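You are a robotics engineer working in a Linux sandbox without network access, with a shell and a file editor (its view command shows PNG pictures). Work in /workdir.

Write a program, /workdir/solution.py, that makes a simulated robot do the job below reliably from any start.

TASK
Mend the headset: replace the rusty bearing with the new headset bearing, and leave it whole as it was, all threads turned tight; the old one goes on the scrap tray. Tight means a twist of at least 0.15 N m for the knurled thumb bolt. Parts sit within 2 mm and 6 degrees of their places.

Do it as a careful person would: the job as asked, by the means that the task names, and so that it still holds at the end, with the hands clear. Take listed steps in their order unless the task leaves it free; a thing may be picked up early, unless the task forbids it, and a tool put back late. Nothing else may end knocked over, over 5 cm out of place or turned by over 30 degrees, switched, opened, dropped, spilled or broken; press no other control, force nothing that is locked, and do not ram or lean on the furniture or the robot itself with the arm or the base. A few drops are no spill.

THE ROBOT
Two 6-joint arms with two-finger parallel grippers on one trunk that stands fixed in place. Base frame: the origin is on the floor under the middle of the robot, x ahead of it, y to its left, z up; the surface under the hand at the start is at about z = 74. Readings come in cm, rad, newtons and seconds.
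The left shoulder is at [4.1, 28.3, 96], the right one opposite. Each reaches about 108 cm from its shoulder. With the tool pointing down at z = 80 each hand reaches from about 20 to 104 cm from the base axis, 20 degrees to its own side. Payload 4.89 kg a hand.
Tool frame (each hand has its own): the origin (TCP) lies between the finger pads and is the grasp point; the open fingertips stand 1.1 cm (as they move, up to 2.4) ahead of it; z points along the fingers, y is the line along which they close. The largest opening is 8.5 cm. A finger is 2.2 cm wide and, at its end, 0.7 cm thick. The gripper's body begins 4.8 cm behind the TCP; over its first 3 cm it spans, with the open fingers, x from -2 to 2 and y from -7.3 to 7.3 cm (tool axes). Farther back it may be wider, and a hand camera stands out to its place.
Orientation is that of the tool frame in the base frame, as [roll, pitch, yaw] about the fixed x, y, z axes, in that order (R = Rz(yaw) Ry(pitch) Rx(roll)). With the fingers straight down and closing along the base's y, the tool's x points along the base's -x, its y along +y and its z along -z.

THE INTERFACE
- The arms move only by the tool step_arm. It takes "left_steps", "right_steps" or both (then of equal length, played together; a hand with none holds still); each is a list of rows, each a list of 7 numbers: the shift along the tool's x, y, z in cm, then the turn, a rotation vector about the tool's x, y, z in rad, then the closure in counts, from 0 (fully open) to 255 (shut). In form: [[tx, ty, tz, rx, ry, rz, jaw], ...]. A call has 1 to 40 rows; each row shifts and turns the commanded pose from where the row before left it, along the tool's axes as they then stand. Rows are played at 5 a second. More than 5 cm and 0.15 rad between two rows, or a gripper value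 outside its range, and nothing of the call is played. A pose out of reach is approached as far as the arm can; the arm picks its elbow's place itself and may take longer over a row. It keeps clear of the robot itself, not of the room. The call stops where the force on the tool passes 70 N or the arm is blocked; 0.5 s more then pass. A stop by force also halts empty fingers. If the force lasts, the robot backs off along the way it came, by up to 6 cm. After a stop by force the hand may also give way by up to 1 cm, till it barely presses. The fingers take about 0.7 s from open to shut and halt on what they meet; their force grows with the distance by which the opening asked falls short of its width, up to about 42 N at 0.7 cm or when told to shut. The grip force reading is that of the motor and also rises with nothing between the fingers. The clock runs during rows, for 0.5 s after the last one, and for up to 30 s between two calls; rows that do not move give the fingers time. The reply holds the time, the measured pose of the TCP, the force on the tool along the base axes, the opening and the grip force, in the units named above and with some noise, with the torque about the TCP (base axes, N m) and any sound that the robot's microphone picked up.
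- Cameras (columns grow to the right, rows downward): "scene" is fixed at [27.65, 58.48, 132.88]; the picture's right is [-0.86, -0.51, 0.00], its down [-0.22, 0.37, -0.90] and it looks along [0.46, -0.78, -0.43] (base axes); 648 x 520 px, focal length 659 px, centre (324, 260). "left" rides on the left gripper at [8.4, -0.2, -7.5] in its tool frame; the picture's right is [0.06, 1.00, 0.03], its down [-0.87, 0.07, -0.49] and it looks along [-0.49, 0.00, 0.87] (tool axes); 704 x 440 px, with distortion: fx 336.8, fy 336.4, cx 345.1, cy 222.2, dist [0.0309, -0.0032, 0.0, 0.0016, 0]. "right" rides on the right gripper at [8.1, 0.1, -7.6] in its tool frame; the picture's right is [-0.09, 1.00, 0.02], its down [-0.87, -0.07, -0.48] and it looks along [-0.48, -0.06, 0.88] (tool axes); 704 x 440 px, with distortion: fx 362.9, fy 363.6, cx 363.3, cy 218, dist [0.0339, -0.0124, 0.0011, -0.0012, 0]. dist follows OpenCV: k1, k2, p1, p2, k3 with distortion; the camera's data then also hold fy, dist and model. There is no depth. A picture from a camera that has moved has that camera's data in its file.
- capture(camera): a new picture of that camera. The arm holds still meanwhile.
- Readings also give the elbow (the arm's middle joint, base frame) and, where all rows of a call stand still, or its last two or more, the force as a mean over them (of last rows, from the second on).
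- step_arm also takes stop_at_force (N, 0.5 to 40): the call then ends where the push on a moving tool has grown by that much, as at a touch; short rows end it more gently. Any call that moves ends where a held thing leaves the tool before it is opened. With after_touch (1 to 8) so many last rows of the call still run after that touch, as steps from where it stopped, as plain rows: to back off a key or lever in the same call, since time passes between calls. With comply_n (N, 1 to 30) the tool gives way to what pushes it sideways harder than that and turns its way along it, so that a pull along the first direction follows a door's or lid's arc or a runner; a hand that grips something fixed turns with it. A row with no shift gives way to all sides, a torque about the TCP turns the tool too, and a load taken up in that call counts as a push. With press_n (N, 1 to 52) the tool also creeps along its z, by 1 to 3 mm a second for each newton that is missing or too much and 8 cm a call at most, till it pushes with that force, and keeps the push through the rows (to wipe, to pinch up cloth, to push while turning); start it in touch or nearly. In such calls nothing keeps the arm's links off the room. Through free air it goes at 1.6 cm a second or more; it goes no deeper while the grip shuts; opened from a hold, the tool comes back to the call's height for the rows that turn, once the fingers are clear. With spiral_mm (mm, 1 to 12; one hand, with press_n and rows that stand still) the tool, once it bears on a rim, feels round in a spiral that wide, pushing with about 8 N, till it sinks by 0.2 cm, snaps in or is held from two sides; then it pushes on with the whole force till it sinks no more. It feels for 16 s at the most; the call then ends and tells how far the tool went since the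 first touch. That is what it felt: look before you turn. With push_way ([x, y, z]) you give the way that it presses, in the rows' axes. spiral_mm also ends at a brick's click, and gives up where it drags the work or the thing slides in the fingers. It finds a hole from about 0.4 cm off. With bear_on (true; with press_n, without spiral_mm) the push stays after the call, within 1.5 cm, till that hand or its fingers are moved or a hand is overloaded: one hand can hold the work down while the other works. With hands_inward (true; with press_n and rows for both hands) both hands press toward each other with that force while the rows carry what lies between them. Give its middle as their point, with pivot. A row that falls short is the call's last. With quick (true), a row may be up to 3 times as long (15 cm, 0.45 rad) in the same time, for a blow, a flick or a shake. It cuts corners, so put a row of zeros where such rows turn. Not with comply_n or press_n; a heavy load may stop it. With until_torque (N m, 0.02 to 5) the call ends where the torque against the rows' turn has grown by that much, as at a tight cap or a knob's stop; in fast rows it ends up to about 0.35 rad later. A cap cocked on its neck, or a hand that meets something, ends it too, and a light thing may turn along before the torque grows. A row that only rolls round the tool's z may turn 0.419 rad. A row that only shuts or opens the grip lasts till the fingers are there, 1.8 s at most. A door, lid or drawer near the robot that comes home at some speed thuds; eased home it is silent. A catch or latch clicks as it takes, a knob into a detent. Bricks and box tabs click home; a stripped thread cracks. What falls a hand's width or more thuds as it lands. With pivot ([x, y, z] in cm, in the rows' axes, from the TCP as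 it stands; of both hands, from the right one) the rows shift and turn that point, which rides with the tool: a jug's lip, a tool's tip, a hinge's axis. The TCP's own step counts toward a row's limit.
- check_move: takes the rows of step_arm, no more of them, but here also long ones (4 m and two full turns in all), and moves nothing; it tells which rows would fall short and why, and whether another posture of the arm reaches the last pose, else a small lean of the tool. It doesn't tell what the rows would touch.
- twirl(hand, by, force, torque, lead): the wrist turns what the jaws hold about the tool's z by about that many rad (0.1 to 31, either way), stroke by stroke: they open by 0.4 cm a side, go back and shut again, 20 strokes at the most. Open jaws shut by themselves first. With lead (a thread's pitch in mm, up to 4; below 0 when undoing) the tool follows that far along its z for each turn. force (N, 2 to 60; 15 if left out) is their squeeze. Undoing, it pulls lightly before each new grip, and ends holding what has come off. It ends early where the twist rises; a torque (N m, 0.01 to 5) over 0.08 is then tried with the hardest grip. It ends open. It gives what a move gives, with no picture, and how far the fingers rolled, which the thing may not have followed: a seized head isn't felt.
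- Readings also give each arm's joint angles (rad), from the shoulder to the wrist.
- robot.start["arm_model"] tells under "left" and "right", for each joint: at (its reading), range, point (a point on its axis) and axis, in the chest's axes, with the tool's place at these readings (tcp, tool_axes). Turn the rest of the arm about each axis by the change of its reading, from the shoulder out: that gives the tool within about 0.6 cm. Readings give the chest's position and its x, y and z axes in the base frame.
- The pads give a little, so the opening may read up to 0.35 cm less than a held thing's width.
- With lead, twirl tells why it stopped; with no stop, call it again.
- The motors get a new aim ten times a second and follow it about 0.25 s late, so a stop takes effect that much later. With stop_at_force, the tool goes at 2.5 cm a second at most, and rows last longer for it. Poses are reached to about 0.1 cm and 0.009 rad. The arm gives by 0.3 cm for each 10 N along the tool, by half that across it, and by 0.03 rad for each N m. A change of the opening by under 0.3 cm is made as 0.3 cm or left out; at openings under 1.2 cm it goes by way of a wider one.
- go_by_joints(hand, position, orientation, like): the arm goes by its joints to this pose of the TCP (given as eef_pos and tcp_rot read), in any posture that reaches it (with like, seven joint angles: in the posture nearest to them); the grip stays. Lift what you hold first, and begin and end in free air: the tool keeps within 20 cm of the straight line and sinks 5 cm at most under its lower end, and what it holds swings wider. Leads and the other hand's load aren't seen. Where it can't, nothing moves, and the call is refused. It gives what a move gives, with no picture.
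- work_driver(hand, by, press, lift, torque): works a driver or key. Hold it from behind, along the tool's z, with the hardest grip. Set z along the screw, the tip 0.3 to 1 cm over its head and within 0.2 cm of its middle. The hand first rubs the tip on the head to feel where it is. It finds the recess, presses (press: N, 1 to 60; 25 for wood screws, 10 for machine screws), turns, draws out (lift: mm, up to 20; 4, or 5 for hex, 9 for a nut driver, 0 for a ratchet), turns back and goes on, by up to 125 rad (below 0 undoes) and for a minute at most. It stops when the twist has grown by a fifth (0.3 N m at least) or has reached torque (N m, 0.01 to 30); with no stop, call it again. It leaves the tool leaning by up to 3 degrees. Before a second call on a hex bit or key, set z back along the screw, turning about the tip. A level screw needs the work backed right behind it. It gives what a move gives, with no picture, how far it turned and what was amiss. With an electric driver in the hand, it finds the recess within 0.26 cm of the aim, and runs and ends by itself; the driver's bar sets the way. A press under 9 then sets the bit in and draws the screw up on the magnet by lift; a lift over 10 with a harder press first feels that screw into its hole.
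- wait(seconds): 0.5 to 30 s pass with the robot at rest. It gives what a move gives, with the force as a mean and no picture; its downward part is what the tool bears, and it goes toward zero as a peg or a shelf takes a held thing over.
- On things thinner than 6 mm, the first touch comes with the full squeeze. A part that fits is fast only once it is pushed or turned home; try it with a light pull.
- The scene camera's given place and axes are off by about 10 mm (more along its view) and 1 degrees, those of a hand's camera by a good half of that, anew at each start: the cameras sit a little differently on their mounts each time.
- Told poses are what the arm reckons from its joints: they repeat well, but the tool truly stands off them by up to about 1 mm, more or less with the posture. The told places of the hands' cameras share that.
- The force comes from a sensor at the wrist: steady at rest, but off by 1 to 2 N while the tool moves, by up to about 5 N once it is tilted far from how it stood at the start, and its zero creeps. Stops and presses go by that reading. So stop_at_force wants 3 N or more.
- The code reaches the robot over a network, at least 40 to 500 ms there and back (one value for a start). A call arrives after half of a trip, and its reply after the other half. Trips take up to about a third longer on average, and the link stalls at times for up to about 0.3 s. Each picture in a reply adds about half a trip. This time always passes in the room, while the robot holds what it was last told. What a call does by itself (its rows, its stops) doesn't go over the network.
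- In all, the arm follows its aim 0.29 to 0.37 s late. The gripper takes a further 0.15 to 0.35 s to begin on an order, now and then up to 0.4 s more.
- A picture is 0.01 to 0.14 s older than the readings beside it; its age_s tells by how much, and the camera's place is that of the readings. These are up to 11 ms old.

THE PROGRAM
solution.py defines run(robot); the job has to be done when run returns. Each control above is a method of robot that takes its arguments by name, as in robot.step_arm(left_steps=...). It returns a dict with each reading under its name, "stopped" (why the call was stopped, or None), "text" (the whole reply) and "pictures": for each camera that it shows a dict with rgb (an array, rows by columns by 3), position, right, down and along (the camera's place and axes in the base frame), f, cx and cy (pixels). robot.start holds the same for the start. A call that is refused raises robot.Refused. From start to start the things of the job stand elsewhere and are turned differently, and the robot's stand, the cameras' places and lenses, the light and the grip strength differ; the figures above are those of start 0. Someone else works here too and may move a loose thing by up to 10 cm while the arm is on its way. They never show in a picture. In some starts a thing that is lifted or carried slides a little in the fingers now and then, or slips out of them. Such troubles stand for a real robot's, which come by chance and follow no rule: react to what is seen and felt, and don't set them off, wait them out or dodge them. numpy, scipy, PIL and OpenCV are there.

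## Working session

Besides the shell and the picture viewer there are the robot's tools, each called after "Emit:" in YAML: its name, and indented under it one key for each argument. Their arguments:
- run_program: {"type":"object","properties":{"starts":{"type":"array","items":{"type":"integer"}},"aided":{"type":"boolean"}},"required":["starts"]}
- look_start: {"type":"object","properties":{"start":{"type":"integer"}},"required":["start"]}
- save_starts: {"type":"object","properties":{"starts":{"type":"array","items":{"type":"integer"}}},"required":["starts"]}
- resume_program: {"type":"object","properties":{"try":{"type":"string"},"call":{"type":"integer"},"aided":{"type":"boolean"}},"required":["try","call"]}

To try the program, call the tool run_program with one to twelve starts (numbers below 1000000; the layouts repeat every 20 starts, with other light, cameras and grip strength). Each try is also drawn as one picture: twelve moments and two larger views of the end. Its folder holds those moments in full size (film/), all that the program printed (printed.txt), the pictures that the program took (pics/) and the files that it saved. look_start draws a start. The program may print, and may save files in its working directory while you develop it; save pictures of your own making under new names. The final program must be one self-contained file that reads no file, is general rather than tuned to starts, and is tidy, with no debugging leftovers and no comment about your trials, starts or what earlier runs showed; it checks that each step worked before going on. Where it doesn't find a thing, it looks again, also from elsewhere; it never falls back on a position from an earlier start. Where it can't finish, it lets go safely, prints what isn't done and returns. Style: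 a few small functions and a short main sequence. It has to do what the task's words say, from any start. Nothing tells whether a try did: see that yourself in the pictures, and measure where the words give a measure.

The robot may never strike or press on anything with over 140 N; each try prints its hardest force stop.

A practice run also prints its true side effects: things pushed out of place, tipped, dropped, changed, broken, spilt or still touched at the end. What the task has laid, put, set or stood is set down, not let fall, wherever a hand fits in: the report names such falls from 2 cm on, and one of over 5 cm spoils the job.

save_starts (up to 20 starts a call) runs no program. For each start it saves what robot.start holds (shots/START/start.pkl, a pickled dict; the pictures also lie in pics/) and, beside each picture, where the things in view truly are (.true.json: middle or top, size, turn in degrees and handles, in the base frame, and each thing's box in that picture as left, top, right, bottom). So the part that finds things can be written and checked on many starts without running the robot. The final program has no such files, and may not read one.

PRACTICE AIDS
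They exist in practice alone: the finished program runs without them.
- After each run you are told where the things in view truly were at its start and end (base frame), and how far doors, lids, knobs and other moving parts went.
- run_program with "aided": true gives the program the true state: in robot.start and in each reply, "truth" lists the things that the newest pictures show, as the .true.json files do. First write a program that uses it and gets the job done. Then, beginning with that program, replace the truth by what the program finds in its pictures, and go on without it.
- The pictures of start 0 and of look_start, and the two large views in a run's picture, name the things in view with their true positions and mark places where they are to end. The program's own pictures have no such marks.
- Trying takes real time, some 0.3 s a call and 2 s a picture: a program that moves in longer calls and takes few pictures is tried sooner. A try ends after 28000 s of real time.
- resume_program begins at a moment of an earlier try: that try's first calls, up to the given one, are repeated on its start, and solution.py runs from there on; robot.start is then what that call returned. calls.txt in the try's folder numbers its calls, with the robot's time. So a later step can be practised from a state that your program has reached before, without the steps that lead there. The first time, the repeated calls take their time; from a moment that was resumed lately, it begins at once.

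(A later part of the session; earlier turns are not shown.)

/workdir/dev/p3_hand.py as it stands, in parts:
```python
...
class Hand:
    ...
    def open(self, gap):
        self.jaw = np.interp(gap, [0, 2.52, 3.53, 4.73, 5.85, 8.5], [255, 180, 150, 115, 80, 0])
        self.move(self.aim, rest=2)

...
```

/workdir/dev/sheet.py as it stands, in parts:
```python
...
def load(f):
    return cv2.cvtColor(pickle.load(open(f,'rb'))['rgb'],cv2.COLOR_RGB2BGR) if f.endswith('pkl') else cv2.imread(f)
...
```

```bash
cd /workdir && cat runs/007_start50/log.txt; python3 -c "
import pickle
ev=pickle.load(open('runs/007_start50/events.pkl','rb'))
for e in ev:
    if e[1]=='twirl':
        print(e[0],e[2],e[3]['stopped']); print([l for l in e[3]['text'].split('\n') if not l.startswith(('left','chest','truth'))][:14])
" | cut -c1-1200
```

```text
17 survey [ 0.75 -0.06 -0.55 -0.38  0.5  -0.22] [ 70.09 -10.73  75.85 -74.21] 0.75
17 board [ 66.87 -12.78  75.85 -89.3 ] 0.59
33 survey [ 0.22  0.26  0.34 -0.13 -0.23 -0.4 ] [ 70.07 -10.79  75.79 -74.08] 0.76
37 locate bolt holder [ 74.99 -28.69  78.85   0.  ] 1.00
42 {'hand': 'right', 'by': -25, 'force': 30, 'lead': -1.0} the jaws are shut, and hold nothing
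['clock: 98.2', 'right_eef_pos: [72.36, -19.13, 101.77]', 'right_tcp_rot: [3.14, 0.004, -1.297]', 'right_contact_force: [0.0, 0.1, 0.4]', 'right_mean force: [0.15, 0.05, 0.56]', 'right_moment: [-0.02, 0.0, 0.01]', 'right_finger_gap: 0.0', 'right_grasp_force: 39.2', 'right_joint angles: [0.138, 0.501, 0.0, 1.257, 1.756, 1.567, -1.707]', 'right_elbow: [26.1, -38.48, 133.3]', 'fingers rolled: 0.0', 'strokes: 0', 'stopped: the jaws are shut, and hold nothing']
43 {'hand': 'right', 'by': -25, 'force': 30, 'lead': -1.0} the jaws are shut, and hold nothing
['clock: 100.8', 'right_eef_pos: [72.36, -19.14, 101.76]', 'right_tcp_rot: [3.14, 0.004, -1.297]', 'right_contact_force: [-0.1, -0.1, 0.5]', 'right_mean force: [0.17, 0.04, 0.55]', 'right_moment: [0.02, -0.01, 0.0]', 'right_finger_gap: 0.0', 'right_grasp_force: 39.5', 'right_joint angles: [0.138, 0.501, 0.0, 1.257, 1.756, 1.567, -1.705]', 'right_elbow: [26.1, -38.48, 133.3]', 'fingers rolled: 0.0', 'strokes: 0', 'stopped: the jaws are shut, and hold nothing']
44 {'hand': 'right', 'by': -25, 'force': 30, 'lead': -1.0} the jaws are shut, and hold nothing
['clock: 103.5', 'right_eef_pos: [72.36, -19.14, 101.76]', 'right_tcp_rot: [3.14, 0.004, -1.297]', 'right_contact_force: [-0.1, -0.1, 0.5]', 'right_mean force: [0.2, 0.02, 0.52]', 'right_moment: [0.01, -0.02, 0.01]', 'right_finger_gap: 0.0', 'right_grasp_force: 39.2', 'right_joint angles: [0.138, 0.501, 0.0, 1.257, 1.756, 1.567, -1.705]', 'right_elbow: [26.1, -38.48, 133.3]', 'fingers rolled: 0.0', 'strokes: 0', 'stopped: the jaws are shut, and hold nothing']
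45 {'hand': 'right', 'by': -25, 'force': 30, 'lead': -1.0} the jaws are shut, and hold nothing
['clock: 106.1', 'right_eef_pos: [72.36, -19.14, 101.77]', 'right_tcp_rot: [3.14, 0.004, -1.297]', 'right_contact_force: [0.4, 0.0, 0.6]', 'right_mean force: [0.16, -0.01, 0.55]', 'right_moment: [0.01, 0.04, 0.0]', 'right_finger_gap: 0.0', 'right_grasp_force: 39.5', 'right_joint angles: [0.138, 0.501, 0.0, 1.257, 1.756, 1.567, -1.705]', 'right_elbow: [26.1, -38.48, 133.3]', 'fingers rolled: 0.0', 'strokes: 0', 'stopped: the jaws are shut, and hold nothing']
```

```bash
cd /workdir && cat > dev/ev.py <<'E'
import pickle,sys,numpy as np
def show(run,a,b,side=None):
    ev=pickle.load(open(f'runs/{run}/events.pkl','rb'))
    for e in ev:
        if a<=e[0]<=b:
            n,name,kw,r,_=e
            s=side or ('left' if 'left_steps' in kw or kw.get('hand')=='left' or kw.get('camera')=='left' else 'right')
            rows=kw.get(s+'_steps')
            k={k:v for k,v in kw.items() if not k.endswith('_steps') and k not in('hand','camera')}
            d=''
            if rows: R=np.array(rows); d=f'{len(R)}r {np.round(R[:,:6].sum(0),2).tolist()} j{R[-1,6]:.0f}'
            print(n,r.get('clock'),name,s[0],d,k,r.get(s+'_eef_pos'),r.get(s+'_contact_force'),r.get(s+'_moment'),r.get(s+'_finger_gap'),(r.get('stopped') or '')[:150])
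if __name__=='__main__': show(sys.argv[1],int(sys.argv[2]),int(sys.argv[3]))
E
python3 dev/ev.py 007_start50 34 42
```

```text
34 78.1 step_arm l 3r [0.0, 0.0, -8.83, 0.0, 0.0, 0.0] j75 {} [69.94, -10.82, 110.92] [-0.5, 0.2, 0.1] [-0.02, -0.07, 0.0] 5.96 
35 83.0 step_arm r 14r [-31.34, -10.68, 10.65, 0.0, 0.0, -1.85] j75 {} [74.92, -28.71, 101.22] [-0.1, 0.0, -0.1] [-0.01, -0.01, 0.0] 6.01 
36 85.5 step_arm r 6r [0.0, 0.0, 16.0, 0.0, 0.0, 0.0] j75 {} [74.82, -28.68, 85.29] [-0.2, -0.3, 0.3] [0.03, -0.01, 0.02] 6.01 
37 None capture r  {} None None None None 
38 89.2 step_arm r 5r [0.0, 0.0, -16.56, 0.0, 0.0, 0.0] j75 {} [74.93, -28.62, 101.77] [0.6, 0.3, 0.1] [-0.04, 0.09, 0.0] 6.01 
39 91.2 step_arm r 6r [-18.62, -0.09, 0.0, 0.0, 0.0, 0.0] j75 {} [72.35, -19.11, 101.76] [0.3, 0.0, 0.5] [0.0, 0.03, 0.02] 6.01 
40 93.6 step_arm r 3r [0.0, 0.0, 0.0, 0.0, 0.0, 0.0] j136 {} [72.36, -19.13, 101.76] [0.2, 0.2, 1.0] [-0.03, 0.02, 0.0] 4.0 
41 94.9 step_arm r 19r [-8.67, -0.09, 2.43, 0.0, 0.0, 0.0] j136 {'stop_at_force': 6} [72.36, -19.13, 101.76] [0.2, -0.1, 0.5] [0.01, 0.01, 0.02] 4.0 
42 98.2 twirl r  {'by': -25, 'force': 30, 'lead': -1.0} [72.36, -19.13, 101.77] [0.0, 0.1, 0.4] [-0.02, 0.0, 0.01] 0.0 the jaws are shut, and hold nothing
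```

```bash
cd /workdir && cat > dev/tr.py <<'E'
import pickle,sys,numpy as np
ev=pickle.load(open(f'runs/{sys.argv[1]}/events.pkl','rb'))
a,b=int(sys.argv[3]),int(sys.argv[4])
for n,name,kw,r,_ in ev:
    if a<=n<=b and r.get('truth'):
        for t in r['truth']:
            if sys.argv[2] in t.get('name',''): print(n,{k:v for k,v in t.items() if k not in('box','boxes')})
E
python3 dev/tr.py 007_start41 tube 140 400 | cut -c1-400; python3 dev/tr.py 007_start41 "headset bearing" 190 400 | cut -c1-300
```

```text
140 {'name': 'head tube', 'centre': [52.5, -21.7, 85.2], 'size': [8.1, 4.8, 9.0], 'yaw': -77.0, 'tilt': 0, 'foot_top_z': [80.7, 89.7]}
141 {'name': 'head tube', 'centre': [52.5, -21.7, 85.2], 'size': [8.1, 4.8, 9.0], 'yaw': -77.0, 'tilt': 0, 'foot_top_z': [80.7, 89.7]}
142 {'name': 'head tube', 'centre': [52.5, -21.7, 85.2], 'size': [8.1, 4.8, 9.0], 'yaw': -77.0, 'tilt': 0, 'foot_top_z': [80.7, 89.7]}
143 {'name': 'head tube', 'centre': [52.5, -21.7, 85.2], 'size': [8.1, 4.8, 9.0], 'yaw': -77.0, 'tilt': 0, 'foot_top_z': [80.7, 89.7]}
144 {'name': 'head tube', 'centre': [52.5, -21.7, 85.2], 'size': [8.1, 4.8, 9.0], 'yaw': -77.0, 'tilt': 0, 'foot_top_z': [80.7, 89.7]}
145 {'name': 'head tube', 'centre': [52.5, -21.7, 85.2], 'size': [8.1, 4.8, 9.0], 'yaw': -77.0, 'tilt': 0, 'foot_top_z': [80.7, 89.7]}
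146 {'name': 'head tube', 'centre': [52.5, -21.7, 85.2], 'size': [8.1, 4.8, 9.0], 'yaw': -77.0, 'tilt': 0, 'foot_top_z': [80.7, 89.7]}
147 {'name': 'head tube', 'centre': [52.5, -21.7, 85.2], 'size': [8.1, 4.8, 9.0], 'yaw': -77.0, 'tilt': 0, 'foot_top_z': [80.7, 89.7]}
148 {'name': 'head tube', 'centre': [52.5, -21.7, 85.2], 'size': [8.1, 4.8, 9.0], 'yaw': -77.0, 'tilt': 0, 'foot_top_z': [80.7, 89.7]}
149 {'name': 'head tube', 'centre': [52.5, -21.7, 85.2], 'size': [8.1, 4.8, 9.0], 'yaw': -77.0, 'tilt': 0, 'foot_top_z': [80.7, 89.7]}
150 {'name': 'head tube', 'centre': [52.5, -21.7, 85.2], 'size': [8.1, 4.8, 9.0], 'yaw': -77.0, 'tilt': 0, 'foot_top_z': [80.7, 89.7]}
151 {'name': 'head tube', 'centre': [52.5, -21.7, 86.7], 'size': [8.1, 4.8, 9.0], 'yaw': -77.0, 'tilt': 0, 'foot_top_z': [82.2, 91.2]}
152 {'name': 'head tube', 'centre': [52.4, -21.7, 103.0], 'size': [8.1, 4.8, 9.0], 'yaw': -77.0, 'tilt': 0, 'foot_top_z': [98.4, 107.5]}
153 {'name': 'head tube', 'centre': [52.4, -21.7, 103.0], 'size': [8.1, 4.8, 9.0], 'yaw': -77.0, 'tilt': 0, 'foot_top_z': [98.4, 107.5]}
154 {'name': 'head tube', 'centre': [38.8, -40.3, 103.0], 'size': [8.1, 4.8, 9.0], 'yaw': -77.0, 'tilt': 0, 'foot_top_z': [98.5, 107.5]}
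155 {'name': 'head tube', 'centre': [38.8, -40.2, 81.6], 'size': [8.1, 4.8, 9.0], 'yaw': -77.0, 'tilt': 0, 'foot_top_z': [77.1, 86.1]}
156 {'name': 'head tube', 'centre': [38.8, -40.2, 81.6], 'size': [8.1, 4.8, 9.0], 'yaw': -77.0, 'tilt': 0, 'foot_top_z': [77.1, 86.1]}
157 {'name': 'head tube', 'centre': [38.8, -40.3, 80.5], 'size': [8.1, 4.8, 9.0], 'yaw': -77.0, 'tilt': 0, 'foot_top_z': [76.0, 85.0]}
158 {'name': 'head tube', 'centre': [38.7, -40.4, 80.5], 'size': [8.1, 4.8, 9.0], 'yaw': -77.0, 'tilt': 0, 'foot_top_z': [76.0, 85.0]}
159 {'name': 'head tube', 'centre': [38.7, -40.4, 80.5], 'size': [8.1, 4.8, 9.0], 'yaw': -77.0, 'tilt': 0, 'foot_top_z': [76.0, 85.0]}
160 {'name': 'head tube', 'centre': [38.7, -40.4, 80.5], 'size': [8.1, 4.8, 9.0], 'yaw': -77.0, 'tilt': 0, 'foot_top_z': [76.0, 85.0]}
161 {'name': 'head tube', 'centre': [38.7, -40.4, 80.5], 'size': [8.1, 4.8, 9.0], 'yaw': -77.0, 'tilt': 0, 'foot_top_z': [76.0, 85.0]}
162 {'name': 'head tube', 'centre': [38.7, -40.4, 80.5], 'size': [8.1, 4.8, 9.0], 'yaw': -77.0, 'tilt': 0, 'foot_top_z': [76.0, 85.0]}
163 {'name': 'head tube', 'centre': [38.7, -40.4, 80.5], 'size': [8.1, 4.8, 9.0], 'yaw': -77.0, 'tilt': 0, 'foot_top_z': [76.0, 85.0]}
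164 {'name': 'head tube', 'centre': [38.7, -40.4, 80.5], 'size': [8.1, 4.8, 9.0], 'yaw': -77.0, 'tilt': 0, 'foot_top_z': [76.0, 85.0]}
165 {'name': 'head tube', 'centre': [38.7, -40.4, 80.5], 'size': [8.1, 4.8, 9.0], 'yaw': -77.0, 'tilt': 0, 'foot_top_z': [76.0, 85.0]}
166 {'name': 'head tube', 'centre': [38.7, -40.4, 80.5], 'size': [8.1, 4.8, 9.0], 'yaw': -77.0, 'tilt': 0, 'foot_top_z': [76.0, 85.0]}
167 {'name': 'head tube', 'centre': [38.7, -40.4, 80.5], 'size': [8.1, 4.8, 9.0], 'yaw': -77.0, 'tilt': 0, 'foot_top_z': [76.0, 85.0]}
168 {'name': 'head tube', 'centre': [38.7, -40.4, 80.5], 'size': [8.1, 4.8, 9.0], 'yaw': -77.0, 'tilt': 0, 'foot_top_z': [76.0, 85.0]}
169 {'name': 'head tube', 'centre': [38.7, -40.4, 80.5], 'size': [8.1, 4.8, 9.0], 'yaw': -77.0, 'tilt': 0, 'foot_top_z': [76.0, 85.0]}
170 {'name': 'head tube', 'centre': [38.7, -40.4, 80.5], 'size': [8.1, 4.8, 9.0], 'yaw': -77.0, 'tilt': 0, 'foot_top_z': [76.0, 85.0]}
171 {'name': 'head tube', 'centre': [38.7, -40.4, 80.5], 'size': [8.1, 4.8, 9.0], 'yaw': -77.0, 'tilt': 0, 'foot_top_z': [76.0, 85.0]}
172 {'name': 'head tube', 'centre': [38.7, -40.4, 80.5], 'size': [8.1, 4.8, 9.0], 'yaw': -77.0, 'tilt': 0, 'foot_top_z': [76.0, 85.0]}
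173 {'name': 'head tube', 'centre': [38.7, -40.4, 80.5], 'size': [8.1, 4.8, 9.0], 'yaw': -77.0, 'tilt': 0, 'foot_top_z': [76.0, 85.0]}
174 {'name': 'head tube', 'centre': [38.7, -40.4, 80.5], 'size': [8.1, 4.8, 9.0], 'yaw': -77.0, 'tilt': 0, 'foot_top_z': [76.0, 85.0]}
175 {'name': 'head tube', 'centre': [38.7, -40.4, 80.5], 'size': [8.1, 4.8, 9.0], 'yaw': -77.0, 'tilt': 0, 'foot_top_z': [76.0, 85.0]}
176 {'name': 'head tube', 'centre': [38.7, -40.4, 80.5], 'size': [8.1, 4.8, 9.0], 'yaw': -77.0, 'tilt': 0, 'foot_top_z': [76.0, 85.0]}
177 {'name': 'head tube', 'centre': [38.7, -40.4, 80.5], 'size': [8.1, 4.8, 9.0], 'yaw': -77.0, 'tilt': 0, 'foot_top_z': [76.0, 85.0]}
178 {'name': 'head tube', 'centre': [38.7, -40.4, 80.5], 'size': [8.1, 4.8, 9.0], 'yaw': -77.0, 'tilt': 0, 'foot_top_z': [76.0, 85.0]}
179 {'name': 'head tube', 'centre': [38.7, -40.4, 80.5], 'size': [8.1, 4.8, 9.0], 'yaw': -77.0, 'tilt': 0, 'foot_top_z': [76.0, 85.0]}
180 {'name': 'head tube', 'centre': [38.7, -40.4, 80.5], 'size': [8.1, 4.8, 9.0], 'yaw': -77.0, 'tilt': 0, 'foot_top_z': [76.0, 85.0]}
181 {'name': 'head tube', 'centre': [38.7, -40.4, 80.5], 'size': [8.1, 4.8, 9.0], 'yaw': -77.0, 'tilt': 0, 'foot_top_z': [76.0, 85.0]}
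182 {'name': 'head tube', 'centre': [38.7, -40.4, 80.5], 'size': [8.1, 4.8, 9.0], 'yaw': -77.0, 'tilt': 0, 'foot_top_z': [76.0, 85.0]}
183 {'name': 'head tube', 'centre': [38.7, -40.4, 80.5], 'size': [8.1, 4.8, 9.0], 'yaw': -77.0, 'tilt': 0, 'foot_top_z': [76.0, 85.0]}
184 {'name': 'head tube', 'centre': [38.7, -40.4, 80.5], 'size': [8.1, 4.8, 9.0], 'yaw': -77.0, 'tilt': 0, 'foot_top_z': [76.0, 85.0]}
185 {'name': 'head tube', 'centre': [38.7, -40.4, 80.5], 'size': [8.1, 4.8, 9.0], 'yaw': -77.0, 'tilt': 0, 'foot_top_z': [76.0, 85.0]}
186 {'name': 'head tube', 'centre': [38.7, -40.4, 80.5], 'size': [8.1, 4.8, 9.0], 'yaw': -77.0, 'tilt': 0, 'foot_top_z': [76.0, 85.0]}
187 {'name': 'head tube', 'centre': [38.7, -40.4, 80.5], 'size': [8.1, 4.8, 9.0], 'yaw': -77.0, 'tilt': 0, 'foot_top_z': [76.0, 85.0]}
188 {'name': 'head tube', 'centre': [38.7, -40.4, 80.5], 'size': [8.1, 4.8, 9.0], 'yaw': -77.0, 'tilt': 0, 'foot_top_z': [76.0, 85.0]}
189 {'name': 'head tube', 'centre': [38.7, -40.4, 80.5], 'size': [8.1, 4.8, 9.0], 'yaw': -77.0, 'tilt': 0, 'foot_top_z': [76.0, 85.0]}
190 {'name': 'head tube', 'centre': [38.7, -40.4, 80.5], 'size': [8.1, 4.8, 9.0], 'yaw': -77.0, 'tilt': 0, 'foot_top_z': [76.0, 85.0]}
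191 {'name': 'head tube', 'centre': [38.7, -40.4, 80.5], 'size': [8.1, 4.8, 9.0], 'yaw': -77.0, 'tilt': 0, 'foot_top_z': [76.0, 85.0]}
192 {'name': 'head tube', 'centre': [38.7, -40.4, 80.5], 'size': [8.1, 4.8, 9.0], 'yaw': -77.0, 'tilt': 0, 'foot_top_z': [76.0, 85.0]}
193 {'name': 'head tube', 'centre': [38.7, -40.4, 80.5], 'size': [8.1, 4.8, 9.0], 'yaw': -77.0, 'tilt': 0, 'foot_top_z': [76.0, 85.0]}
194 {'name': 'head tube', 'centre': [38.7, -40.4, 80.5], 'size': [8.1, 4.8, 9.0], 'yaw': -77.0, 'tilt': 0, 'foot_top_z': [76.0, 85.0]}
195 {'name': 'head tube', 'centre': [38.7, -40.4, 80.5], 'size': [8.1, 4.8, 9.0], 'yaw': -77.0, 'tilt': 0, 'foot_top_z': [76.0, 85.0]}
196 {'name': 'head tube', 'centre': [38.7, -40.4, 80.5], 'size': [8.1, 4.8, 9.0], 'yaw': -77.0, 'tilt': 0, 'foot_top_z': [76.0, 85.0]}
197 {'name': 'head tube', 'centre': [38.7, -40.4, 80.5], 'size': [8.1, 4.8, 9.0], 'yaw': -77.0, 'tilt': 0, 'foot_top_z': [76.0, 85.0]}
198 {'name': 'head tube', 'centre': [38.7, -40.4, 80.5], 'size': [8.1, 4.8, 9.0], 'yaw': -77.0, 'tilt': 0, 'foot_top_z': [76.0, 85.0]}
199 {'name': 'head tube', 'centre': [38.7, -40.4, 80.5], 'size': [8.1, 4.8, 9.0], 'yaw': -77.0, 'tilt': 0, 'foot_top_z': [76.0, 85.0]}
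200 {'name': 'head tube', 'centre': [38.7, -40.4, 80.5], 'size': [8.1, 4.8, 9.0], 'yaw': -77.0, 'tilt': 0, 'foot_top_z': [76.0, 85.0]}
201 {'name': 'head tube', 'centre': [38.7, -40.4, 80.5], 'size': [8.1, 4.8, 9.0], 'yaw': -77.0, 'tilt': 0, 'foot_top_z': [76.0, 85.0]}
202 {'name': 'head tube', 'centre': [38.7, -40.4, 80.5], 'size': [8.1, 4.8, 9.0], 'yaw': -77.0, 'tilt': 0, 'foot_top_z': [76.0, 85.0]}
203 {'name': 'head tube', 'centre': [38.7, -40.4, 80.5], 'size': [8.1, 4.8, 9.0], 'yaw': -77.0, 'tilt': 0, 'foot_top_z': [76.0, 85.0]}
204 {'name': 'head tube', 'centre': [38.7, -40.4, 80.5], 'size': [8.1, 4.8, 9.0], 'yaw': -77.0, 'tilt': 0, 'foot_top_z': [76.0, 85.0]}
205 {'name': 'head tube', 'centre': [38.7, -40.4, 80.5], 'size': [8.1, 4.8, 9.0], 'yaw': -77.0, 'tilt': 0, 'foot_top_z': [76.0, 85.0]}
206 {'name': 'head tube', 'centre': [38.7, -40.4, 80.5], 'size': [8.1, 4.8, 9.0], 'yaw': -77.0, 'tilt': 0, 'foot_top_z': [76.0, 85.0]}
207 {'name': 'head tube', 'centre': [38.7, -40.4, 80.5], 'size': [8.1, 4.8, 9.0], 'yaw': -77.0, 'tilt': 0, 'foot_top_z': [76.0, 85.0]}
208 {'name': 'head tube', 'centre': [38.7, -40.4, 80.5], 'size': [8.1, 4.8, 9.0], 'yaw': -77.0, 'tilt': 0, 'foot_top_z': [76.0, 85.0]}
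209 {'name': 'head tube', 'centre': [38.7, -40.4, 80.5], 'size': [8.1, 4.8, 9.0], 'yaw': -77.0, 'tilt': 0, 'foot_top_z': [76.0, 85.0]}
210 {'name': 'head tube', 'centre': [38.7, -40.4, 80.5], 'size': [8.1, 4.8, 9.0], 'yaw': -77.0, 'tilt': 0, 'foot_top_z': [76.0, 85.0]}
211 {'name': 'head tube', 'centre': [38.7, -40.4, 80.5], 'size': [8.1, 4.8, 9.0], 'yaw': -77.0, 'tilt': 0, 'foot_top_z': [76.0, 85.0]}
212 {'name': 'head tube', 'centre': [38.7, -40.4, 80.5], 'size': [8.1, 4.8, 9.0], 'yaw': -77.0, 'tilt': 0, 'foot_top_z': [76.0, 85.0]}
213 {'name': 'head tube', 'centre': [38.7, -40.4, 80.5], 'size': [8.1, 4.8, 9.0], 'yaw': -77.0, 'tilt': 0, 'foot_top_z': [76.0, 85.0]}
214 {'name': 'head tube', 'centre': [38.7, -40.4, 80.5], 'size': [8.1, 4.8, 9.0], 'yaw': -77.0, 'tilt': 0, 'foot_top_z': [76.0, 85.0]}
215 {'name': 'head tube', 'centre': [38.7, -40.4, 80.5], 'size': [8.1, 4.8, 9.0], 'yaw': -77.0, 'tilt': 0, 'foot_top_z': [76.0, 85.0]}
216 {'name': 'head tube', 'centre': [38.7, -40.4, 80.5], 'size': [8.1, 4.8, 9.0], 'yaw': -77.0, 'tilt': 0, 'foot_top_z': [76.0, 85.0]}
217 {'name': 'head tube', 'centre': [38.7, -40.4, 80.5], 'size': [8.1, 4.8, 9.0], 'yaw': -77.0, 'tilt': 0, 'foot_top_z': [76.0, 85.0]}
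218 {'name': 'head tube', 'centre': [38.7, -40.4, 80.5], 'size': [8.1, 4.8, 9.0], 'yaw': -77.0, 'tilt': 0, 'foot_top_z': [76.0, 85.0]}
219 {'name': 'head tube', 'centre': [38.7, -40.4, 80.5], 'size': [8.1, 4.8, 9.0], 'yaw': -77.0, 'tilt': 0, 'foot_top_z': [76.0, 85.0]}
220 {'name': 'head tube', 'centre': [38.7, -40.4, 80.5], 'size': [8.1, 4.8, 9.0], 'yaw': -77.0, 'tilt': 0, 'foot_top_z': [76.0, 85.0]}
221 {'name': 'head tube', 'centre': [38.7, -40.4, 80.5], 'size': [8.1, 4.8, 9.0], 'yaw': -77.0, 'tilt': 0, 'foot_top_z': [76.0, 85.0]}
222 {'name': 'head tube', 'centre': [38.7, -40.4, 80.5], 'size': [8.1, 4.8, 9.0], 'yaw': -77.0, 'tilt': 0, 'foot_top_z': [76.0, 85.0]}
223 {'name': 'head tube', 'centre': [38.7, -40.4, 80.5], 'size': [8.1, 4.8, 9.0], 'yaw': -77.0, 'tilt': 0, 'foot_top_z': [76.0, 85.0]}
224 {'name': 'head tube', 'centre': [38.7, -40.4, 80.5], 'size': [8.1, 4.8, 9.0], 'yaw': -77.0, 'tilt': 0, 'foot_top_z': [76.0, 85.0]}
225 {'name': 'head tube', 'centre': [38.7, -40.4, 80.5], 'size': [8.1, 4.8, 9.0], 'yaw': -77.0, 'tilt': 0, 'foot_top_z': [76.0, 85.0]}
226 {'name': 'head tube', 'centre': [38.7, -40.4, 80.5], 'size': [8.1, 4.8, 9.0], 'yaw': -77.0, 'tilt': 0, 'foot_top_z': [76.0, 85.0]}
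227 {'name': 'head tube', 'centre': [38.7, -40.4, 80.5], 'size': [8.1, 4.8, 9.0], 'yaw': -77.0, 'tilt': 0, 'foot_top_z': [76.0, 85.0]}
228 {'name': 'head tube', 'centre': [38.7, -40.4, 80.5], 'size': [8.1, 4.8, 9.0], 'yaw': -77.0, 'tilt': 0, 'foot_top_z': [76.0, 85.0]}
229 {'name': 'head tube', 'centre': [38.7, -40.4, 80.5], 'size': [8.1, 4.8, 9.0], 'yaw': -77.0, 'tilt': 0, 'foot_top_z': [76.0, 85.0]}
230 {'name': 'head tube', 'centre': [38.7, -40.4, 80.5], 'size': [8.1, 4.8, 9.0], 'yaw': -77.0, 'tilt': 0, 'foot_top_z': [76.0, 85.0]}
231 {'name': 'head tube', 'centre': [38.7, -40.4, 80.5], 'size': [8.1, 4.8, 9.0], 'yaw': -77.0, 'tilt': 0, 'foot_top_z': [76.0, 85.0]}
232 {'name': 'head tube', 'centre': [38.7, -40.4, 80.5], 'size': [8.1, 4.8, 9.0], 'yaw': -77.0, 'tilt': 0, 'foot_top_z': [76.0, 85.0]}
233 {'name': 'head tube', 'centre': [38.7, -40.4, 80.5], 'size': [8.1, 4.8, 9.0], 'yaw': -77.0, 'tilt': 0, 'foot_top_z': [76.0, 85.0]}
234 {'name': 'head tube', 'centre': [38.7, -40.4, 80.5], 'size': [8.1, 4.8, 9.0], 'yaw': -77.0, 'tilt': 0, 'foot_top_z': [76.0, 85.0]}
235 {'name': 'head tube', 'centre': [38.7, -40.4, 80.5], 'size': [8.1, 4.8, 9.0], 'yaw': -77.0, 'tilt': 0, 'foot_top_z': [76.0, 85.0]}
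236 {'name': 'head tube', 'centre': [38.7, -40.4, 80.5], 'size': [8.1, 4.8, 9.0], 'yaw': -77.0, 'tilt': 0, 'foot_top_z': [76.0, 85.0]}
237 {'name': 'head tube', 'centre': [38.7, -40.4, 80.5], 'size': [8.1, 4.8, 9.0], 'yaw': -77.0, 'tilt': 0, 'foot_top_z': [76.0, 85.0]}
238 {'name': 'head tube', 'centre': [38.7, -40.4, 80.5], 'size': [8.1, 4.8, 9.0], 'yaw': -77.0, 'tilt': 0, 'foot_top_z': [76.0, 85.0]}
239 {'name': 'head tube', 'centre': [38.7, -40.4, 80.5], 'size': [8.1, 4.8, 9.0], 'yaw': -77.0, 'tilt': 0, 'foot_top_z': [76.0, 85.0]}
240 {'name': 'head tube', 'centre': [38.7, -40.4, 80.5], 'size': [8.1, 4.8, 9.0], 'yaw': -77.0, 'tilt': 0, 'foot_top_z': [76.0, 85.0]}
241 {'name': 'head tube', 'centre': [38.7, -40.4, 80.5], 'size': [8.1, 4.8, 9.0], 'yaw': -77.0, 'tilt': 0, 'foot_top_z': [76.0, 85.0]}
242 {'name': 'head tube', 'centre': [38.7, -40.4, 80.5], 'size': [8.1, 4.8, 9.0], 'yaw': -77.0, 'tilt': 0, 'foot_top_z': [76.0, 85.0]}
243 {'name': 'head tube', 'centre': [38.7, -40.4, 80.5], 'size': [8.1, 4.8, 9.0], 'yaw': -77.0, 'tilt': 0, 'foot_top_z': [76.0, 85.0]}
244 {'name': 'head tube', 'centre': [38.7, -40.4, 80.5], 'size': [8.1, 4.8, 9.0], 'yaw': -77.0, 'tilt': 0, 'foot_top_z': [76.0, 85.0]}
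245 {'name': 'head tube', 'centre': [38.7, -40.4, 80.5], 'size': [8.1, 4.8, 9.0], 'yaw': -77.0, 'tilt': 0, 'foot_top_z': [76.0, 85.0]}
246 {'name': 'head tube', 'centre': [38.7, -40.4, 82.0], 'size': [8.1, 4.8, 9.0], 'yaw': -77.0, 'tilt': 0, 'foot_top_z': [77.5, 86.5]}
247 {'name': 'head tube', 'centre': [38.6, -40.4, 102.9], 'size': [8.1, 4.8, 9.0], 'yaw': -77.0, 'tilt': 0, 'foot_top_z': [98.4, 107.4]}
248 {'name': 'head tube', 'centre': [38.6, -40.4, 102.9], 'size': [8.1, 4.8, 9.0], 'yaw': -77.0, 'tilt': 0, 'foot_top_z': [98.4, 107.4]}
249 {'name': 'head tube', 'centre': [52.3, -21.7, 102.7], 'size': [8.1, 4.8, 9.0], 'yaw': -77.0, 'tilt': 0, 'foot_top_z': [98.2, 107.2]}
250 {'name': 'head tube', 'centre': [52.3, -21.7, 101.1], 'size': [8.1, 4.8, 9.0], 'yaw': -77.0, 'tilt': 0, 'foot_top_z': [96.6, 105.6]}
251 {'name': 'head tube', 'centre': [52.3, -21.7, 101.1], 'size': [8.1, 4.8, 9.0], 'yaw': -77.0, 'tilt': 0, 'foot_top_z': [96.6, 105.6]}
< truncated lines 113-196 >
...t_top_z': [95.9, 96.8]}
210 {'name': 'headset bearing', 'centre': [53.3, -23.4, 96.3], 'size': [4.1, 4.1, 0.7], 'yaw': 89.0, 'tilt': 1, 'foot_top_z': [95.9, 96.8]}
211 {'name': 'headset bearing', 'centre': [53.1, -23.5, 96.2], 'size': [4.1, 4.1, 0.7], 'yaw': 89.0, 'tilt': 1, 'foot_top_z': [95.8, 96.7]}
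212 {'name': 'headset bearing', 'centre': [53.1, -23.5, 96.1], 'size': [4.1, 4.1, 0.7], 'yaw': 89.0, 'tilt': 1, 'foot_top_z': [95.7, 96.5]}
213 {'name': 'headset bearing', 'centre': [53.2, -23.5, 95.9], 'size': [4.1, 4.1, 0.7], 'yaw': 89.0, 'tilt': 1, 'foot_top_z': [95.5, 96.3]}
214 {'name': 'headset bearing', 'centre': [53.1, -23.5, 95.9], 'size': [4.1, 4.1, 0.7], 'yaw': 89.0, 'tilt': 2, 'foot_top_z': [95.5, 96.3]}
215 {'name': 'headset bearing', 'centre': [53.1, -23.4, 96.5], 'size': [4.1, 4.1, 0.7], 'yaw': 89.0, 'tilt': 2, 'foot_top_z': [96.1, 96.9]}
216 {'name': 'headset bearing', 'centre': [53.2, -23.4, 96.5], 'size': [4.1, 4.1, 0.7], 'yaw': 89.0, 'tilt': 2, 'foot_top_z': [96.0, 96.9]}
217 {'name': 'headset bearing', 'centre': [53.1, -23.4, 96.4], 'size': [4.1, 4.1, 0.7], 'yaw': 89.0, 'tilt': 2, 'foot_top_z': [95.9, 96.8]}
218 {'name': 'headset bearing', 'centre': [53.1, -23.4, 96.3], 'size': [4.1, 4.1, 0.7], 'yaw': 89.0, 'tilt': 2, 'foot_top_z': [95.8, 96.7]}
219 {'name': 'headset bearing', 'centre': [53.1, -23.4, 96.1], 'size': [4.1, 4.1, 0.7], 'yaw': 89.0, 'tilt': 2, 'foot_top_z': [95.6, 96.5]}
220 {'name': 'headset bearing', 'centre': [53.1, -23.4, 95.9], 'size': [4.1, 4.1, 0.7], 'yaw': 89.0, 'tilt': 3, 'foot_top_z': [95.4, 96.3]}
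221 {'name': 'headset bearing', 'centre': [53.1, -23.4, 96.4], 'size': [4.1, 4.1, 0.7], 'yaw': 89.0, 'tilt': 3, 'foot_top_z': [96.0, 96.9]}
222 {'name': 'headset bearing', 'centre': [53.1, -23.4, 96.5], 'size': [4.1, 4.1, 0.7], 'yaw': 89.0, 'tilt': 3, 'foot_top_z': [96.0, 97.0]}
223 {'name': 'headset bearing', 'centre': [52.9, -23.4, 96.3], 'size': [4.1, 4.1, 0.7], 'yaw': 89.0, 'tilt': 3, 'foot_top_z': [95.8, 96.8]}
224 {'name': 'headset bearing', 'centre': [52.9, -23.4, 96.2], 'size': [4.1, 4.1, 0.7], 'yaw': 89.0, 'tilt': 3, 'foot_top_z': [95.7, 96.7]}
225 {'name': 'headset bearing', 'centre': [52.9, -23.4, 96.1], 'size': [4.1, 4.1, 0.7], 'yaw': 89.0, 'tilt': 3, 'foot_top_z': [95.6, 96.5]}
226 {'name': 'headset bearing', 'centre': [52.8, -23.3, 95.2], 'size': [4.1, 4.1, 0.7], 'yaw': 89.0, 'tilt': 3, 'foot_top_z': [94.7, 95.8]}
227 {'name': 'headset bearing', 'centre': [52.8, -23.3, 83.0], 'size': [4.1, 4.1, 0.7], 'yaw': 90.0, 'tilt': 2, 'foot_top_z': [82.6, 83.5]}
228 {'name': 'headset bearing', 'centre': [52.8, -23.3, 80.9], 'size': [4.1, 4.1, 0.7], 'yaw': 90.0, 'tilt': 0, 'foot_top_z': [80.6, 81.3]}
229 {'name': 'headset bearing', 'centre': [52.8, -23.3, 80.9], 'size': [4.1, 4.1, 0.7], 'yaw': 90.0, 'tilt': 0, 'foot_top_z': [80.6, 81.3]}
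230 {'name': 'headset bearing', 'centre': [52.8, -23.3, 80.9], 'size': [4.1, 4.1, 0.7], 'yaw': 90.0, 'tilt': 0, 'foot_top_z': [80.6, 81.3]}
231 {'name': 'headset bearing', 'centre': [52.8, -23.3, 80.9], 'size': [4.1, 4.1, 0.7], 'yaw': 90.0, 'tilt': 0, 'foot_top_z': [80.6, 81.3]}
232 {'name': 'headset bearing', 'centre': [52.8, -23.3, 80.9], 'size': [4.1, 4.1, 0.7], 'yaw': 90.0, 'tilt': 0, 'foot_top_z': [80.6, 81.3]}
233 {'name': 'headset bearing', 'centre': [52.8, -23.3, 80.9], 'size': [4.1, 4.1, 0.7], 'yaw': 90.0, 'tilt': 0, 'foot_top_z': [80.6, 81.3]}
234 {'name': 'headset bearing', 'centre': [52.8, -23.3, 80.9], 'size': [4.1, 4.1, 0.7], 'yaw': 90.0, 'tilt': 0, 'foot_top_z': [80.6, 81.3]}
235 {'name': 'headset bearing', 'centre': [52.8, -23.3, 80.9], 'size': [4.1, 4.1, 0.7], 'yaw': 90.0, 'tilt': 0, 'foot_top_z': [80.6, 81.3]}
236 {'name': 'headset bearing', 'centre': [52.8, -23.3, 80.9], 'size': [4.1, 4.1, 0.7], 'yaw': 90.0, 'tilt': 0, 'foot_top_z': [80.6, 81.3]}
237 {'name': 'headset bearing', 'centre': [52.8, -23.3, 80.9], 'size': [4.1, 4.1, 0.7], 'yaw': 90.0, 'tilt': 0, 'foot_top_z': [80.6, 81.3]}
238 {'name': 'headset bearing', 'centre': [52.8, -23.3, 80.9], 'size': [4.1, 4.1, 0.7], 'yaw': 90.0, 'tilt': 0, 'foot_top_z': [80.6, 81.3]}
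239 {'name': 'headset bearing', 'centre': [52.8, -23.3, 80.9], 'size': [4.1, 4.1, 0.7], 'yaw': 90.0, 'tilt': 0, 'foot_top_z': [80.6, 81.3]}
240 {'name': 'headset bearing', 'centre': [52.8, -23.3, 80.9], 'size': [4.1, 4.1, 0.7], 'yaw': 90.0, 'tilt': 0, 'foot_top_z': [80.6, 81.3]}
241 {'name': 'headset bearing', 'centre': [52.8, -23.3, 80.9], 'size': [4.1, 4.1, 0.7], 'yaw': 90.0, 'tilt': 0, 'foot_top_z': [80.6, 81.3]}
242 {'name': 'headset bearing', 'centre': [52.8, -23.3, 80.9], 'size': [4.1, 4.1, 0.7], 'yaw': 90.0, 'tilt': 0, 'foot_top_z': [80.6, 81.3]}
243 {'name': 'headset bearing', 'centre': [52.8, -23.3, 80.9], 'size': [4.1, 4.1, 0.7], 'yaw': 90.0, 'tilt': 0, 'foot_top_z': [80.6, 81.3]}
244 {'name': 'headset bearing', 'centre': [52.8, -23.3, 80.9], 'size': [4.1, 4.1, 0.7], 'yaw': 90.0, 'tilt': 0, 'foot_top_z': [80.6, 81.3]}
245 {'name': 'headset bearing', 'centre': [52.8, -23.3, 80.9], 'size': [4.1, 4.1, 0.7], 'yaw': 90.0, 'tilt': 0, 'foot_top_z': [80.6, 81.3]}
246 {'name': 'headset bearing', 'centre': [52.8, -23.3, 80.9], 'size': [4.1, 4.1, 0.7], 'yaw': 90.0, 'tilt': 0, 'foot_top_z': [80.6, 81.3]}
247 {'name': 'headset bearing', 'centre': [52.8, -23.3, 80.9], 'size': [4.1, 4.1, 0.7], 'yaw': 90.0, 'tilt': 0, 'foot_top_z': [80.6, 81.3]}
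248 {'name': 'headset bearing', 'centre': [52.8, -23.3, 80.9], 'size': [4.1, 4.1, 0.7], 'yaw': 90.0, 'tilt': 0, 'foot_top_z': [80.6, 81.3]}
249 {'name': 'headset bearing', 'centre': [52.8, -23.3, 80.9], 'size': [4.1, 4.1, 0.7], 'yaw': 90.0, 'tilt': 0, 'foot_top_z': [80.6, 81.3]}
250 {'name': 'headset bearing', 'centre': [52.8, -23.3, 80.9], 'size': [4.1, 4.1, 0.7], 'yaw': 90.0, 'tilt': 0, 'foot_top_z': [80.6, 81.3]}
251 {'name': 'headset bearing', 'centre': [52.8, -23.3, 80.9], 'size': [4.1, 4.1, 0.7], 'yaw': 90.0, 'tilt': 0, 'foot_top_z': [80.6, 81.3]}
252 {'name': 'headset bearing', 'centre': [52.8, -23.3, 80.9], 'size': [4.1, 4.1, 0.7], 'yaw': 90.0, 'tilt': 0, 'foot_top_z': [80.6, 81.3]}
253 {'name': 'headset bearing', 'centre': [52.8, -23.3, 80.9], 'size': [4.1, 4.1, 0.7], 'yaw': 90.0, 'tilt': 0, 'foot_top_z': [80.6, 81.3]}
254 {'name': 'headset bearing', 'centre': [52.8, -23.3, 80.9], 'size': [4.1, 4.1, 0.7], 'yaw': 90.0, 'tilt': 0, 'foot_top_z': [80.6, 81.3]}
255 {'name': 'headset bearing', 'centre': [52.8, -23.3, 80.9], 'size': [4.1, 4.1, 0.7], 'yaw': 90.0, 'tilt': 0, 'foot_top_z': [80.6, 81.3]}
256 {'name': 'headset bearing', 'centre': [52.8, -23.3, 80.9], 'size': [4.1, 4.1, 0.7], 'yaw': 90.0, 'tilt': 0, 'foot_top_z': [80.6, 81.3]}
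257 {'name': 'headset bearing', 'centre': [52.8, -23.3, 80.9], 'size': [4.1, 4.1, 0.7], 'yaw': 90.0, 'tilt': 0, 'foot_top_z': [80.6, 81.3]}
258 {'name': 'headset bearing', 'centre': [52.8, -23.3, 80.9], 'size': [4.1, 4.1, 0.7], 'yaw': 90.0, 'tilt': 0, 'foot_top_z': [80.6, 81.3]}
259 {'name': 'headset bearing', 'centre': [52.8, -23.3, 80.9], 'size': [4.1, 4.1, 0.7], 'yaw': 90.0, 'tilt': 0, 'foot_top_z': [80.6, 81.3]}
260 {'name': 'headset bearing', 'centre': [52.8, -23.3, 80.9], 'size': [4.1, 4.1, 0.7], 'yaw': 90.0, 'tilt': 0, 'foot_top_z': [80.6, 81.3]}
261 {'name': 'headset bearing', 'centre': [52.8, -23.3, 80.9], 'size': [4.1, 4.1, 0.7], 'yaw': 90.0, 'tilt': 0, 'foot_top_z': [80.6, 81.3]}
262 {'name': 'headset bearing', 'centre': [52.8, -23.3, 81.5], 'size': [4.1, 4.1, 0.7], 'yaw': 90.0, 'tilt': 0, 'foot_top_z': [81.1, 81.9]}
263 {'name': 'headset bearing', 'centre': [52.9, -23.3, 81.5], 'size': [4.1, 4.1, 0.7], 'yaw': 90.0, 'tilt': 0, 'foot_top_z': [81.1, 81.9]}
264 {'name': 'headset bearing', 'centre': [52.9, -23.3, 80.9], 'size': [4.1, 4.1, 0.7], 'yaw': 90.0, 'tilt': 1, 'foot_top_z': [80.6, 81.3]}
265 {'name': 'headset bearing', 'centre': [52.9, -23.3, 81.5], 'size': [4.1, 4.1, 0.7], 'yaw': 90.0, 'tilt': 0, 'foot_top_z': [81.1, 81.9]}
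266 {'name': 'headset bearing', 'centre': [52.9, -23.3, 81.5], 'size': [4.1, 4.1, 0.7], 'yaw': 90.0, 'tilt': 0, 'foot_top_z': [81.2, 81.9]}
267 {'name': 'headset bearing', 'centre': [52.9, -23.3, 80.9], 'size': [4.1, 4.1, 0.7], 'yaw': 90.0, 'tilt': 0, 'foot_top_z': [80.6, 81.3]}
268 {'name': 'headset bearing', 'centre': [52.9, -23.3, 81.5], 'size': [4.1, 4.1, 0.7], 'yaw': 90.0, 'tilt': 0, 'foot_top_z': [81.1, 81.8]}
269 {'name': 'headset bearing', 'centre': [52.8, -23.3, 81.5], 'size': [4.1, 4.1, 0.7], 'yaw': 90.0, 'tilt': 0, 'foot_top_z': [81.1, 81.9]}
270 {'name': 'headset bearing', 'centre': [52.8, -23.3, 80.9], 'size': [4.1, 4.1, 0.7], 'yaw': 90.0, 'tilt': 0, 'foot_top_z': [80.6, 81.3]}
271 {'name': 'headset bearing', 'centre': [52.8, -23.3, 81.5], 'size': [4.1, 4.1, 0.7], 'yaw': 90.0, 'tilt': 0, 'foot_top_z': [81.2, 81.9]}
272 {'name': 'headset bearing', 'centre': [52.8, -23.4, 81.5], 'size': [4.1, 4.1, 0.7], 'yaw': 90.0, 'tilt': 1, 'foot_top_z': [81.2, 81.9]}
273 {'name': 'headset bearing', 'centre': [52.8, -23.3, 80.9], 'size': [4.1, 4.1, 0.7], 'yaw': 90.0, 'tilt': 1, 'foot_top_z': [80.6, 81.3]}
274 {'name': 'headset bearing', 'centre': [52.8, -23.3, 81.5], 'size': [4.1, 4.1, 0.7], 'yaw': 90.0, 'tilt': 1, 'foot_top_z': [81.1, 81.9]}
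275 {'name': 'headset bearing', 'centre': [52.8, -23.3, 81.5], 'size': [4.1, 4.1, 0.7], 'yaw': 90.0, 'tilt': 1, 'foot_top_z': [81.1, 81.9]}
276 {'name': 'headset bearing', 'centre': [52.8, -23.3, 81.0], 'size': [4.1, 4.1, 0.7], 'yaw': 90.0, 'tilt': 1, 'foot_top_z': [80.7, 81.4]}
277 {'name': 'headset bearing', 'centre': [52.8, -23.3, 81.7], 'size': [4.1, 4.1, 0.7], 'yaw': 90.0, 'tilt': 1, 'foot_top_z': [81.3, 82.1]}
278 {'name': 'headset bearing', 'centre': [52.8, -23.3, 81.7], 'size': [4.1, 4.1, 0.7], 'yaw': 90.0, 'tilt': 0, 'foot_top_z': [81.4, 82.1]}
279 {'name': 'headset bearing', 'centre': [52.8, -23.3, 80.9], 'size': [4.1, 4.1, 0.7], 'yaw': 90.0, 'tilt': 0, 'foot_top_z': [80.6, 81.3]}
280 {'name': 'headset bearing', 'centre': [52.9, -23.3, 81.5], 'size': [4.1, 4.1, 0.7], 'yaw': 90.0, 'tilt': 0, 'foot_top_z': [81.2, 81.9]}
281 {'name': 'headset bearing', 'centre': [52.9, -23.3, 81.5], 'size': [4.1, 4.1, 0.7], 'yaw': 90.0, 'tilt': 1, 'foot_top_z': [81.1, 81.9]}
282 {'name': 'headset bearing', 'centre': [52.9, -23.3, 80.9], 'size': [4.1, 4.1, 0.7], 'yaw': 90.0, 'tilt': 1, 'foot_top_z': [80.6, 81.3]}
283 {'name': 'headset bearing', 'centre': [52.9, -23.3, 81.4], 'size': [4.1, 4.1, 0.7], 'yaw': 90.0, 'tilt': 1, 'foot_top_z': [81.1, 81.8]}
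284 {'name': 'headset bearing', 'centre': [52.9, -23.3, 81.5], 'size': [4.1, 4.1, 0.7], 'yaw': 90.0, 'tilt': 1, 'foot_top_z': [81.1, 81.9]}
285 {'name': 'headset bearing', 'centre': [52.9, -23.3, 81.3], 'size': [4.1, 4.1, 0.7], 'yaw': 90.0, 'tilt': 1, 'foot_top_z': [80.9, 81.6]}
286 {'name': 'headset bearing', 'centre': [52.9, -23.3, 81.8], 'size': [4.1, 4.1, 0.7], 'yaw': 90.0, 'tilt': 0, 'foot_top_z': [81.5, 82.2]}
287 {'name': 'headset bearing', 'centre': [52.9, -23.3, 81.8], 'size': [4.1, 4.1, 0.7], 'yaw': 90.0, 'tilt': 0, 'foot_top_z': [81.5, 82.2]}
288 {'name': 'headset bearing', 'centre': [52.9, -23.3, 80.9], 'size': [4.1, 4.1, 0.7], 'yaw': 90.0, 'tilt': 0, 'foot_top_z': [80.6, 81.3]}
289 {'name': 'headset bearing', 'centre': [52.9, -23.3, 81.4], 'size': [4.1, 4.1, 0.7], 'yaw': 90.0, 'tilt': 0, 'foot_top_z': [81.1, 81.8]}
290 {'name': 'headset bearing', 'centre': [52.9, -23.3, 81.5], 'size': [4.1, 4.1, 0.7], 'yaw': 90.0, 'tilt': 0, 'foot_top_z': [81.1, 81.8]}
291 {'name': 'headset bearing', 'centre': [52.9, -23.3, 81.1], 'size': [4.1, 4.1, 0.7], 'yaw': 90.0, 'tilt': 0, 'foot_top_z': [80.7, 81.4]}
292 {'name': 'headset bearing', 'centre': [52.8, -23.3, 81.6], 'size': [4.1, 4.1, 0.7], 'yaw': 90.0, 'tilt': 0, 'foot_top_z': [81.3, 82.0]}
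293 {'name': 'headset bearing', 'centre': [52.8, -23.3, 81.7], 'size': [4.1, 4.1, 0.7], 'yaw': 90.0, 'tilt': 1, 'foot_top_z': [81.3, 82.1]}
294 {'name': 'headset bearing', 'centre': [52.8, -23.3, 81.6], 'size': [4.1, 4.1, 0.7], 'yaw': 90.0, 'tilt': 1, 'foot_top_z': [81.2, 81.9]}
295 {'name': 'headset bearing', 'centre': [52.8, -23.3, 82.1], 'size': [4.1, 4.1, 0.7], 'yaw': 90.0, 'tilt': 1, 'foot_top_z': [81.8, 82.5]}
296 {'name': 'headset bearing', 'centre': [52.8, -23.3, 82.1], 'size': [4.1, 4.1, 0.7], 'yaw': 90.0, 'tilt': 1, 'foot_top_z': [81.8, 82.5]}
297 {'name': 'headset bearing', 'centre': [52.8, -23.3, 82.0], 'size': [4.1, 4.1, 0.7], 'yaw': 90.0, 'tilt': 1, 'foot_top_z': [81.6, 82.3]}
298 {'name': 'headset bearing', 'centre': [52.8, -23.3, 82.5], 'size': [4.1, 4.1, 0.7], 'yaw': 90.0, 'tilt': 1, 'foot_top_z': [82.1, 82.9]}
299 {'name': 'headset bearing', 'centre': [52.8, -23.3, 82.5], 'size': [4.1, 4.1, 0.7], 'yaw': 90.0, 'tilt': 1, 'foot_top_z': [82.1, 82.9]}
300 {'name': 'headset bearing', 'centre': [52.8, -23.3, 82.3], 'size': [4.1, 4.1, 0.7], 'yaw': 90.0, 'tilt': 1, 'foot_top_z': [81.9, 82.7]}
301 {'name': 'headset bearing', 'centre': [52.8, -23.3, 82.9], 'size': [4.1, 4.1, 0.7], 'yaw': 90.0, 'tilt': 1, 'foot_top_z': [82.6, 83.3]}
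302 {'name': 'headset bearing', 'centre': [52.8, -23.3, 83.0], 'size': [4.1, 4.1, 0.7], 'yaw': 90.0, 'tilt': 1, 'foot_top_z': [82.6, 83.3]}
303 {'name': 'headset bearing', 'centre': [52.8, -23.3, 82.8], 'size': [4.1, 4.1, 0.7], 'yaw': 90.0, 'tilt': 1, 'foot_top_z': [82.4, 83.2]}
304 {'name': 'headset bearing', 'centre': [52.8, -23.3, 83.3], 'size': [4.1, 4.1, 0.7], 'yaw': 90.0, 'tilt': 1, 'foot_top_z': [82.9, 83.7]}
305 {'name': 'headset bearing', 'centre': [52.8, -23.3, 83.3], 'size': [4.1, 4.1, 0.7], 'yaw': 90.0, 'tilt': 1, 'foot_top_z': [83.0, 83.7]}
306 {'name': 'headset bearing', 'centre': [52.8, -23.3, 80.9], 'size': [4.1, 4.1, 0.7], 'yaw': 90.0, 'tilt': 1, 'foot_top_z': [80.6, 81.3]}
307 {'name': 'headset bearing', 'centre': [52.8, -23.3, 81.5], 'size': [4.1, 4.1, 0.7], 'yaw': 90.0, 'tilt': 1, 'foot_top_z': [81.1, 81.9]}
308 {'name': 'headset bearing', 'centre': [52.8, -23.4, 81.5], 'size': [4.1, 4.1, 0.7], 'yaw': 90.0, 'tilt': 0, 'foot_top_z': [81.2, 81.9]}
309 {'name': 'headset bearing', 'centre': [52.8, -23.4, 80.9], 'size': [4.1, 4.1, 0.7], 'yaw': 90.0, 'tilt': 0, 'foot_top_z': [80.6, 81.3]}
310 {'name': 'headset bearing', 'centre': [52.8, -23.4, 81.5], 'size': [4.1, 4.1, 0.7], 'yaw': 90.0, 'tilt': 0, 'foot_top_z': [81.1, 81.8]}
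311 {'name': 'headset bearing', 'centre': [52.9, -23.3, 81.5], 'size': [4.1, 4.1, 0.7], 'yaw': 90.0, 'tilt': 1, 'foot_top_z': [81.1, 81.9]}
312 {'name': 'headset bearing', 'centre': [52.9, -23.3, 80.9], 'size': [4.1, 4.1, 0.7], 'yaw': 90.0, 'tilt': 0, 'foot_top_z': [80.6, 81.3]}
313 {'name': 'headset bearing', 'centre': [52.9, -23.3, 81.5], 'size': [4.1, 4.1, 0.7], 'yaw': 90.0, 'tilt': 0, 'foot_top_z': [81.2, 81.9]}
314 {'name': 'headset bearing', 'centre': [52.9, -23.3, 81.5], 'size': [4.1, 4.1, 0.7], 'yaw': 90.0, 'tilt': 1, 'foot_top_z': [81.2, 81.9]}
315 {'name': 'headset bearing', 'centre': [52.9, -23.3, 80.9], 'size': [4.1, 4.1, 0.7], 'yaw': 90.0, 'tilt': 0, 'foot_top_z': [80.6, 81.3]}
```

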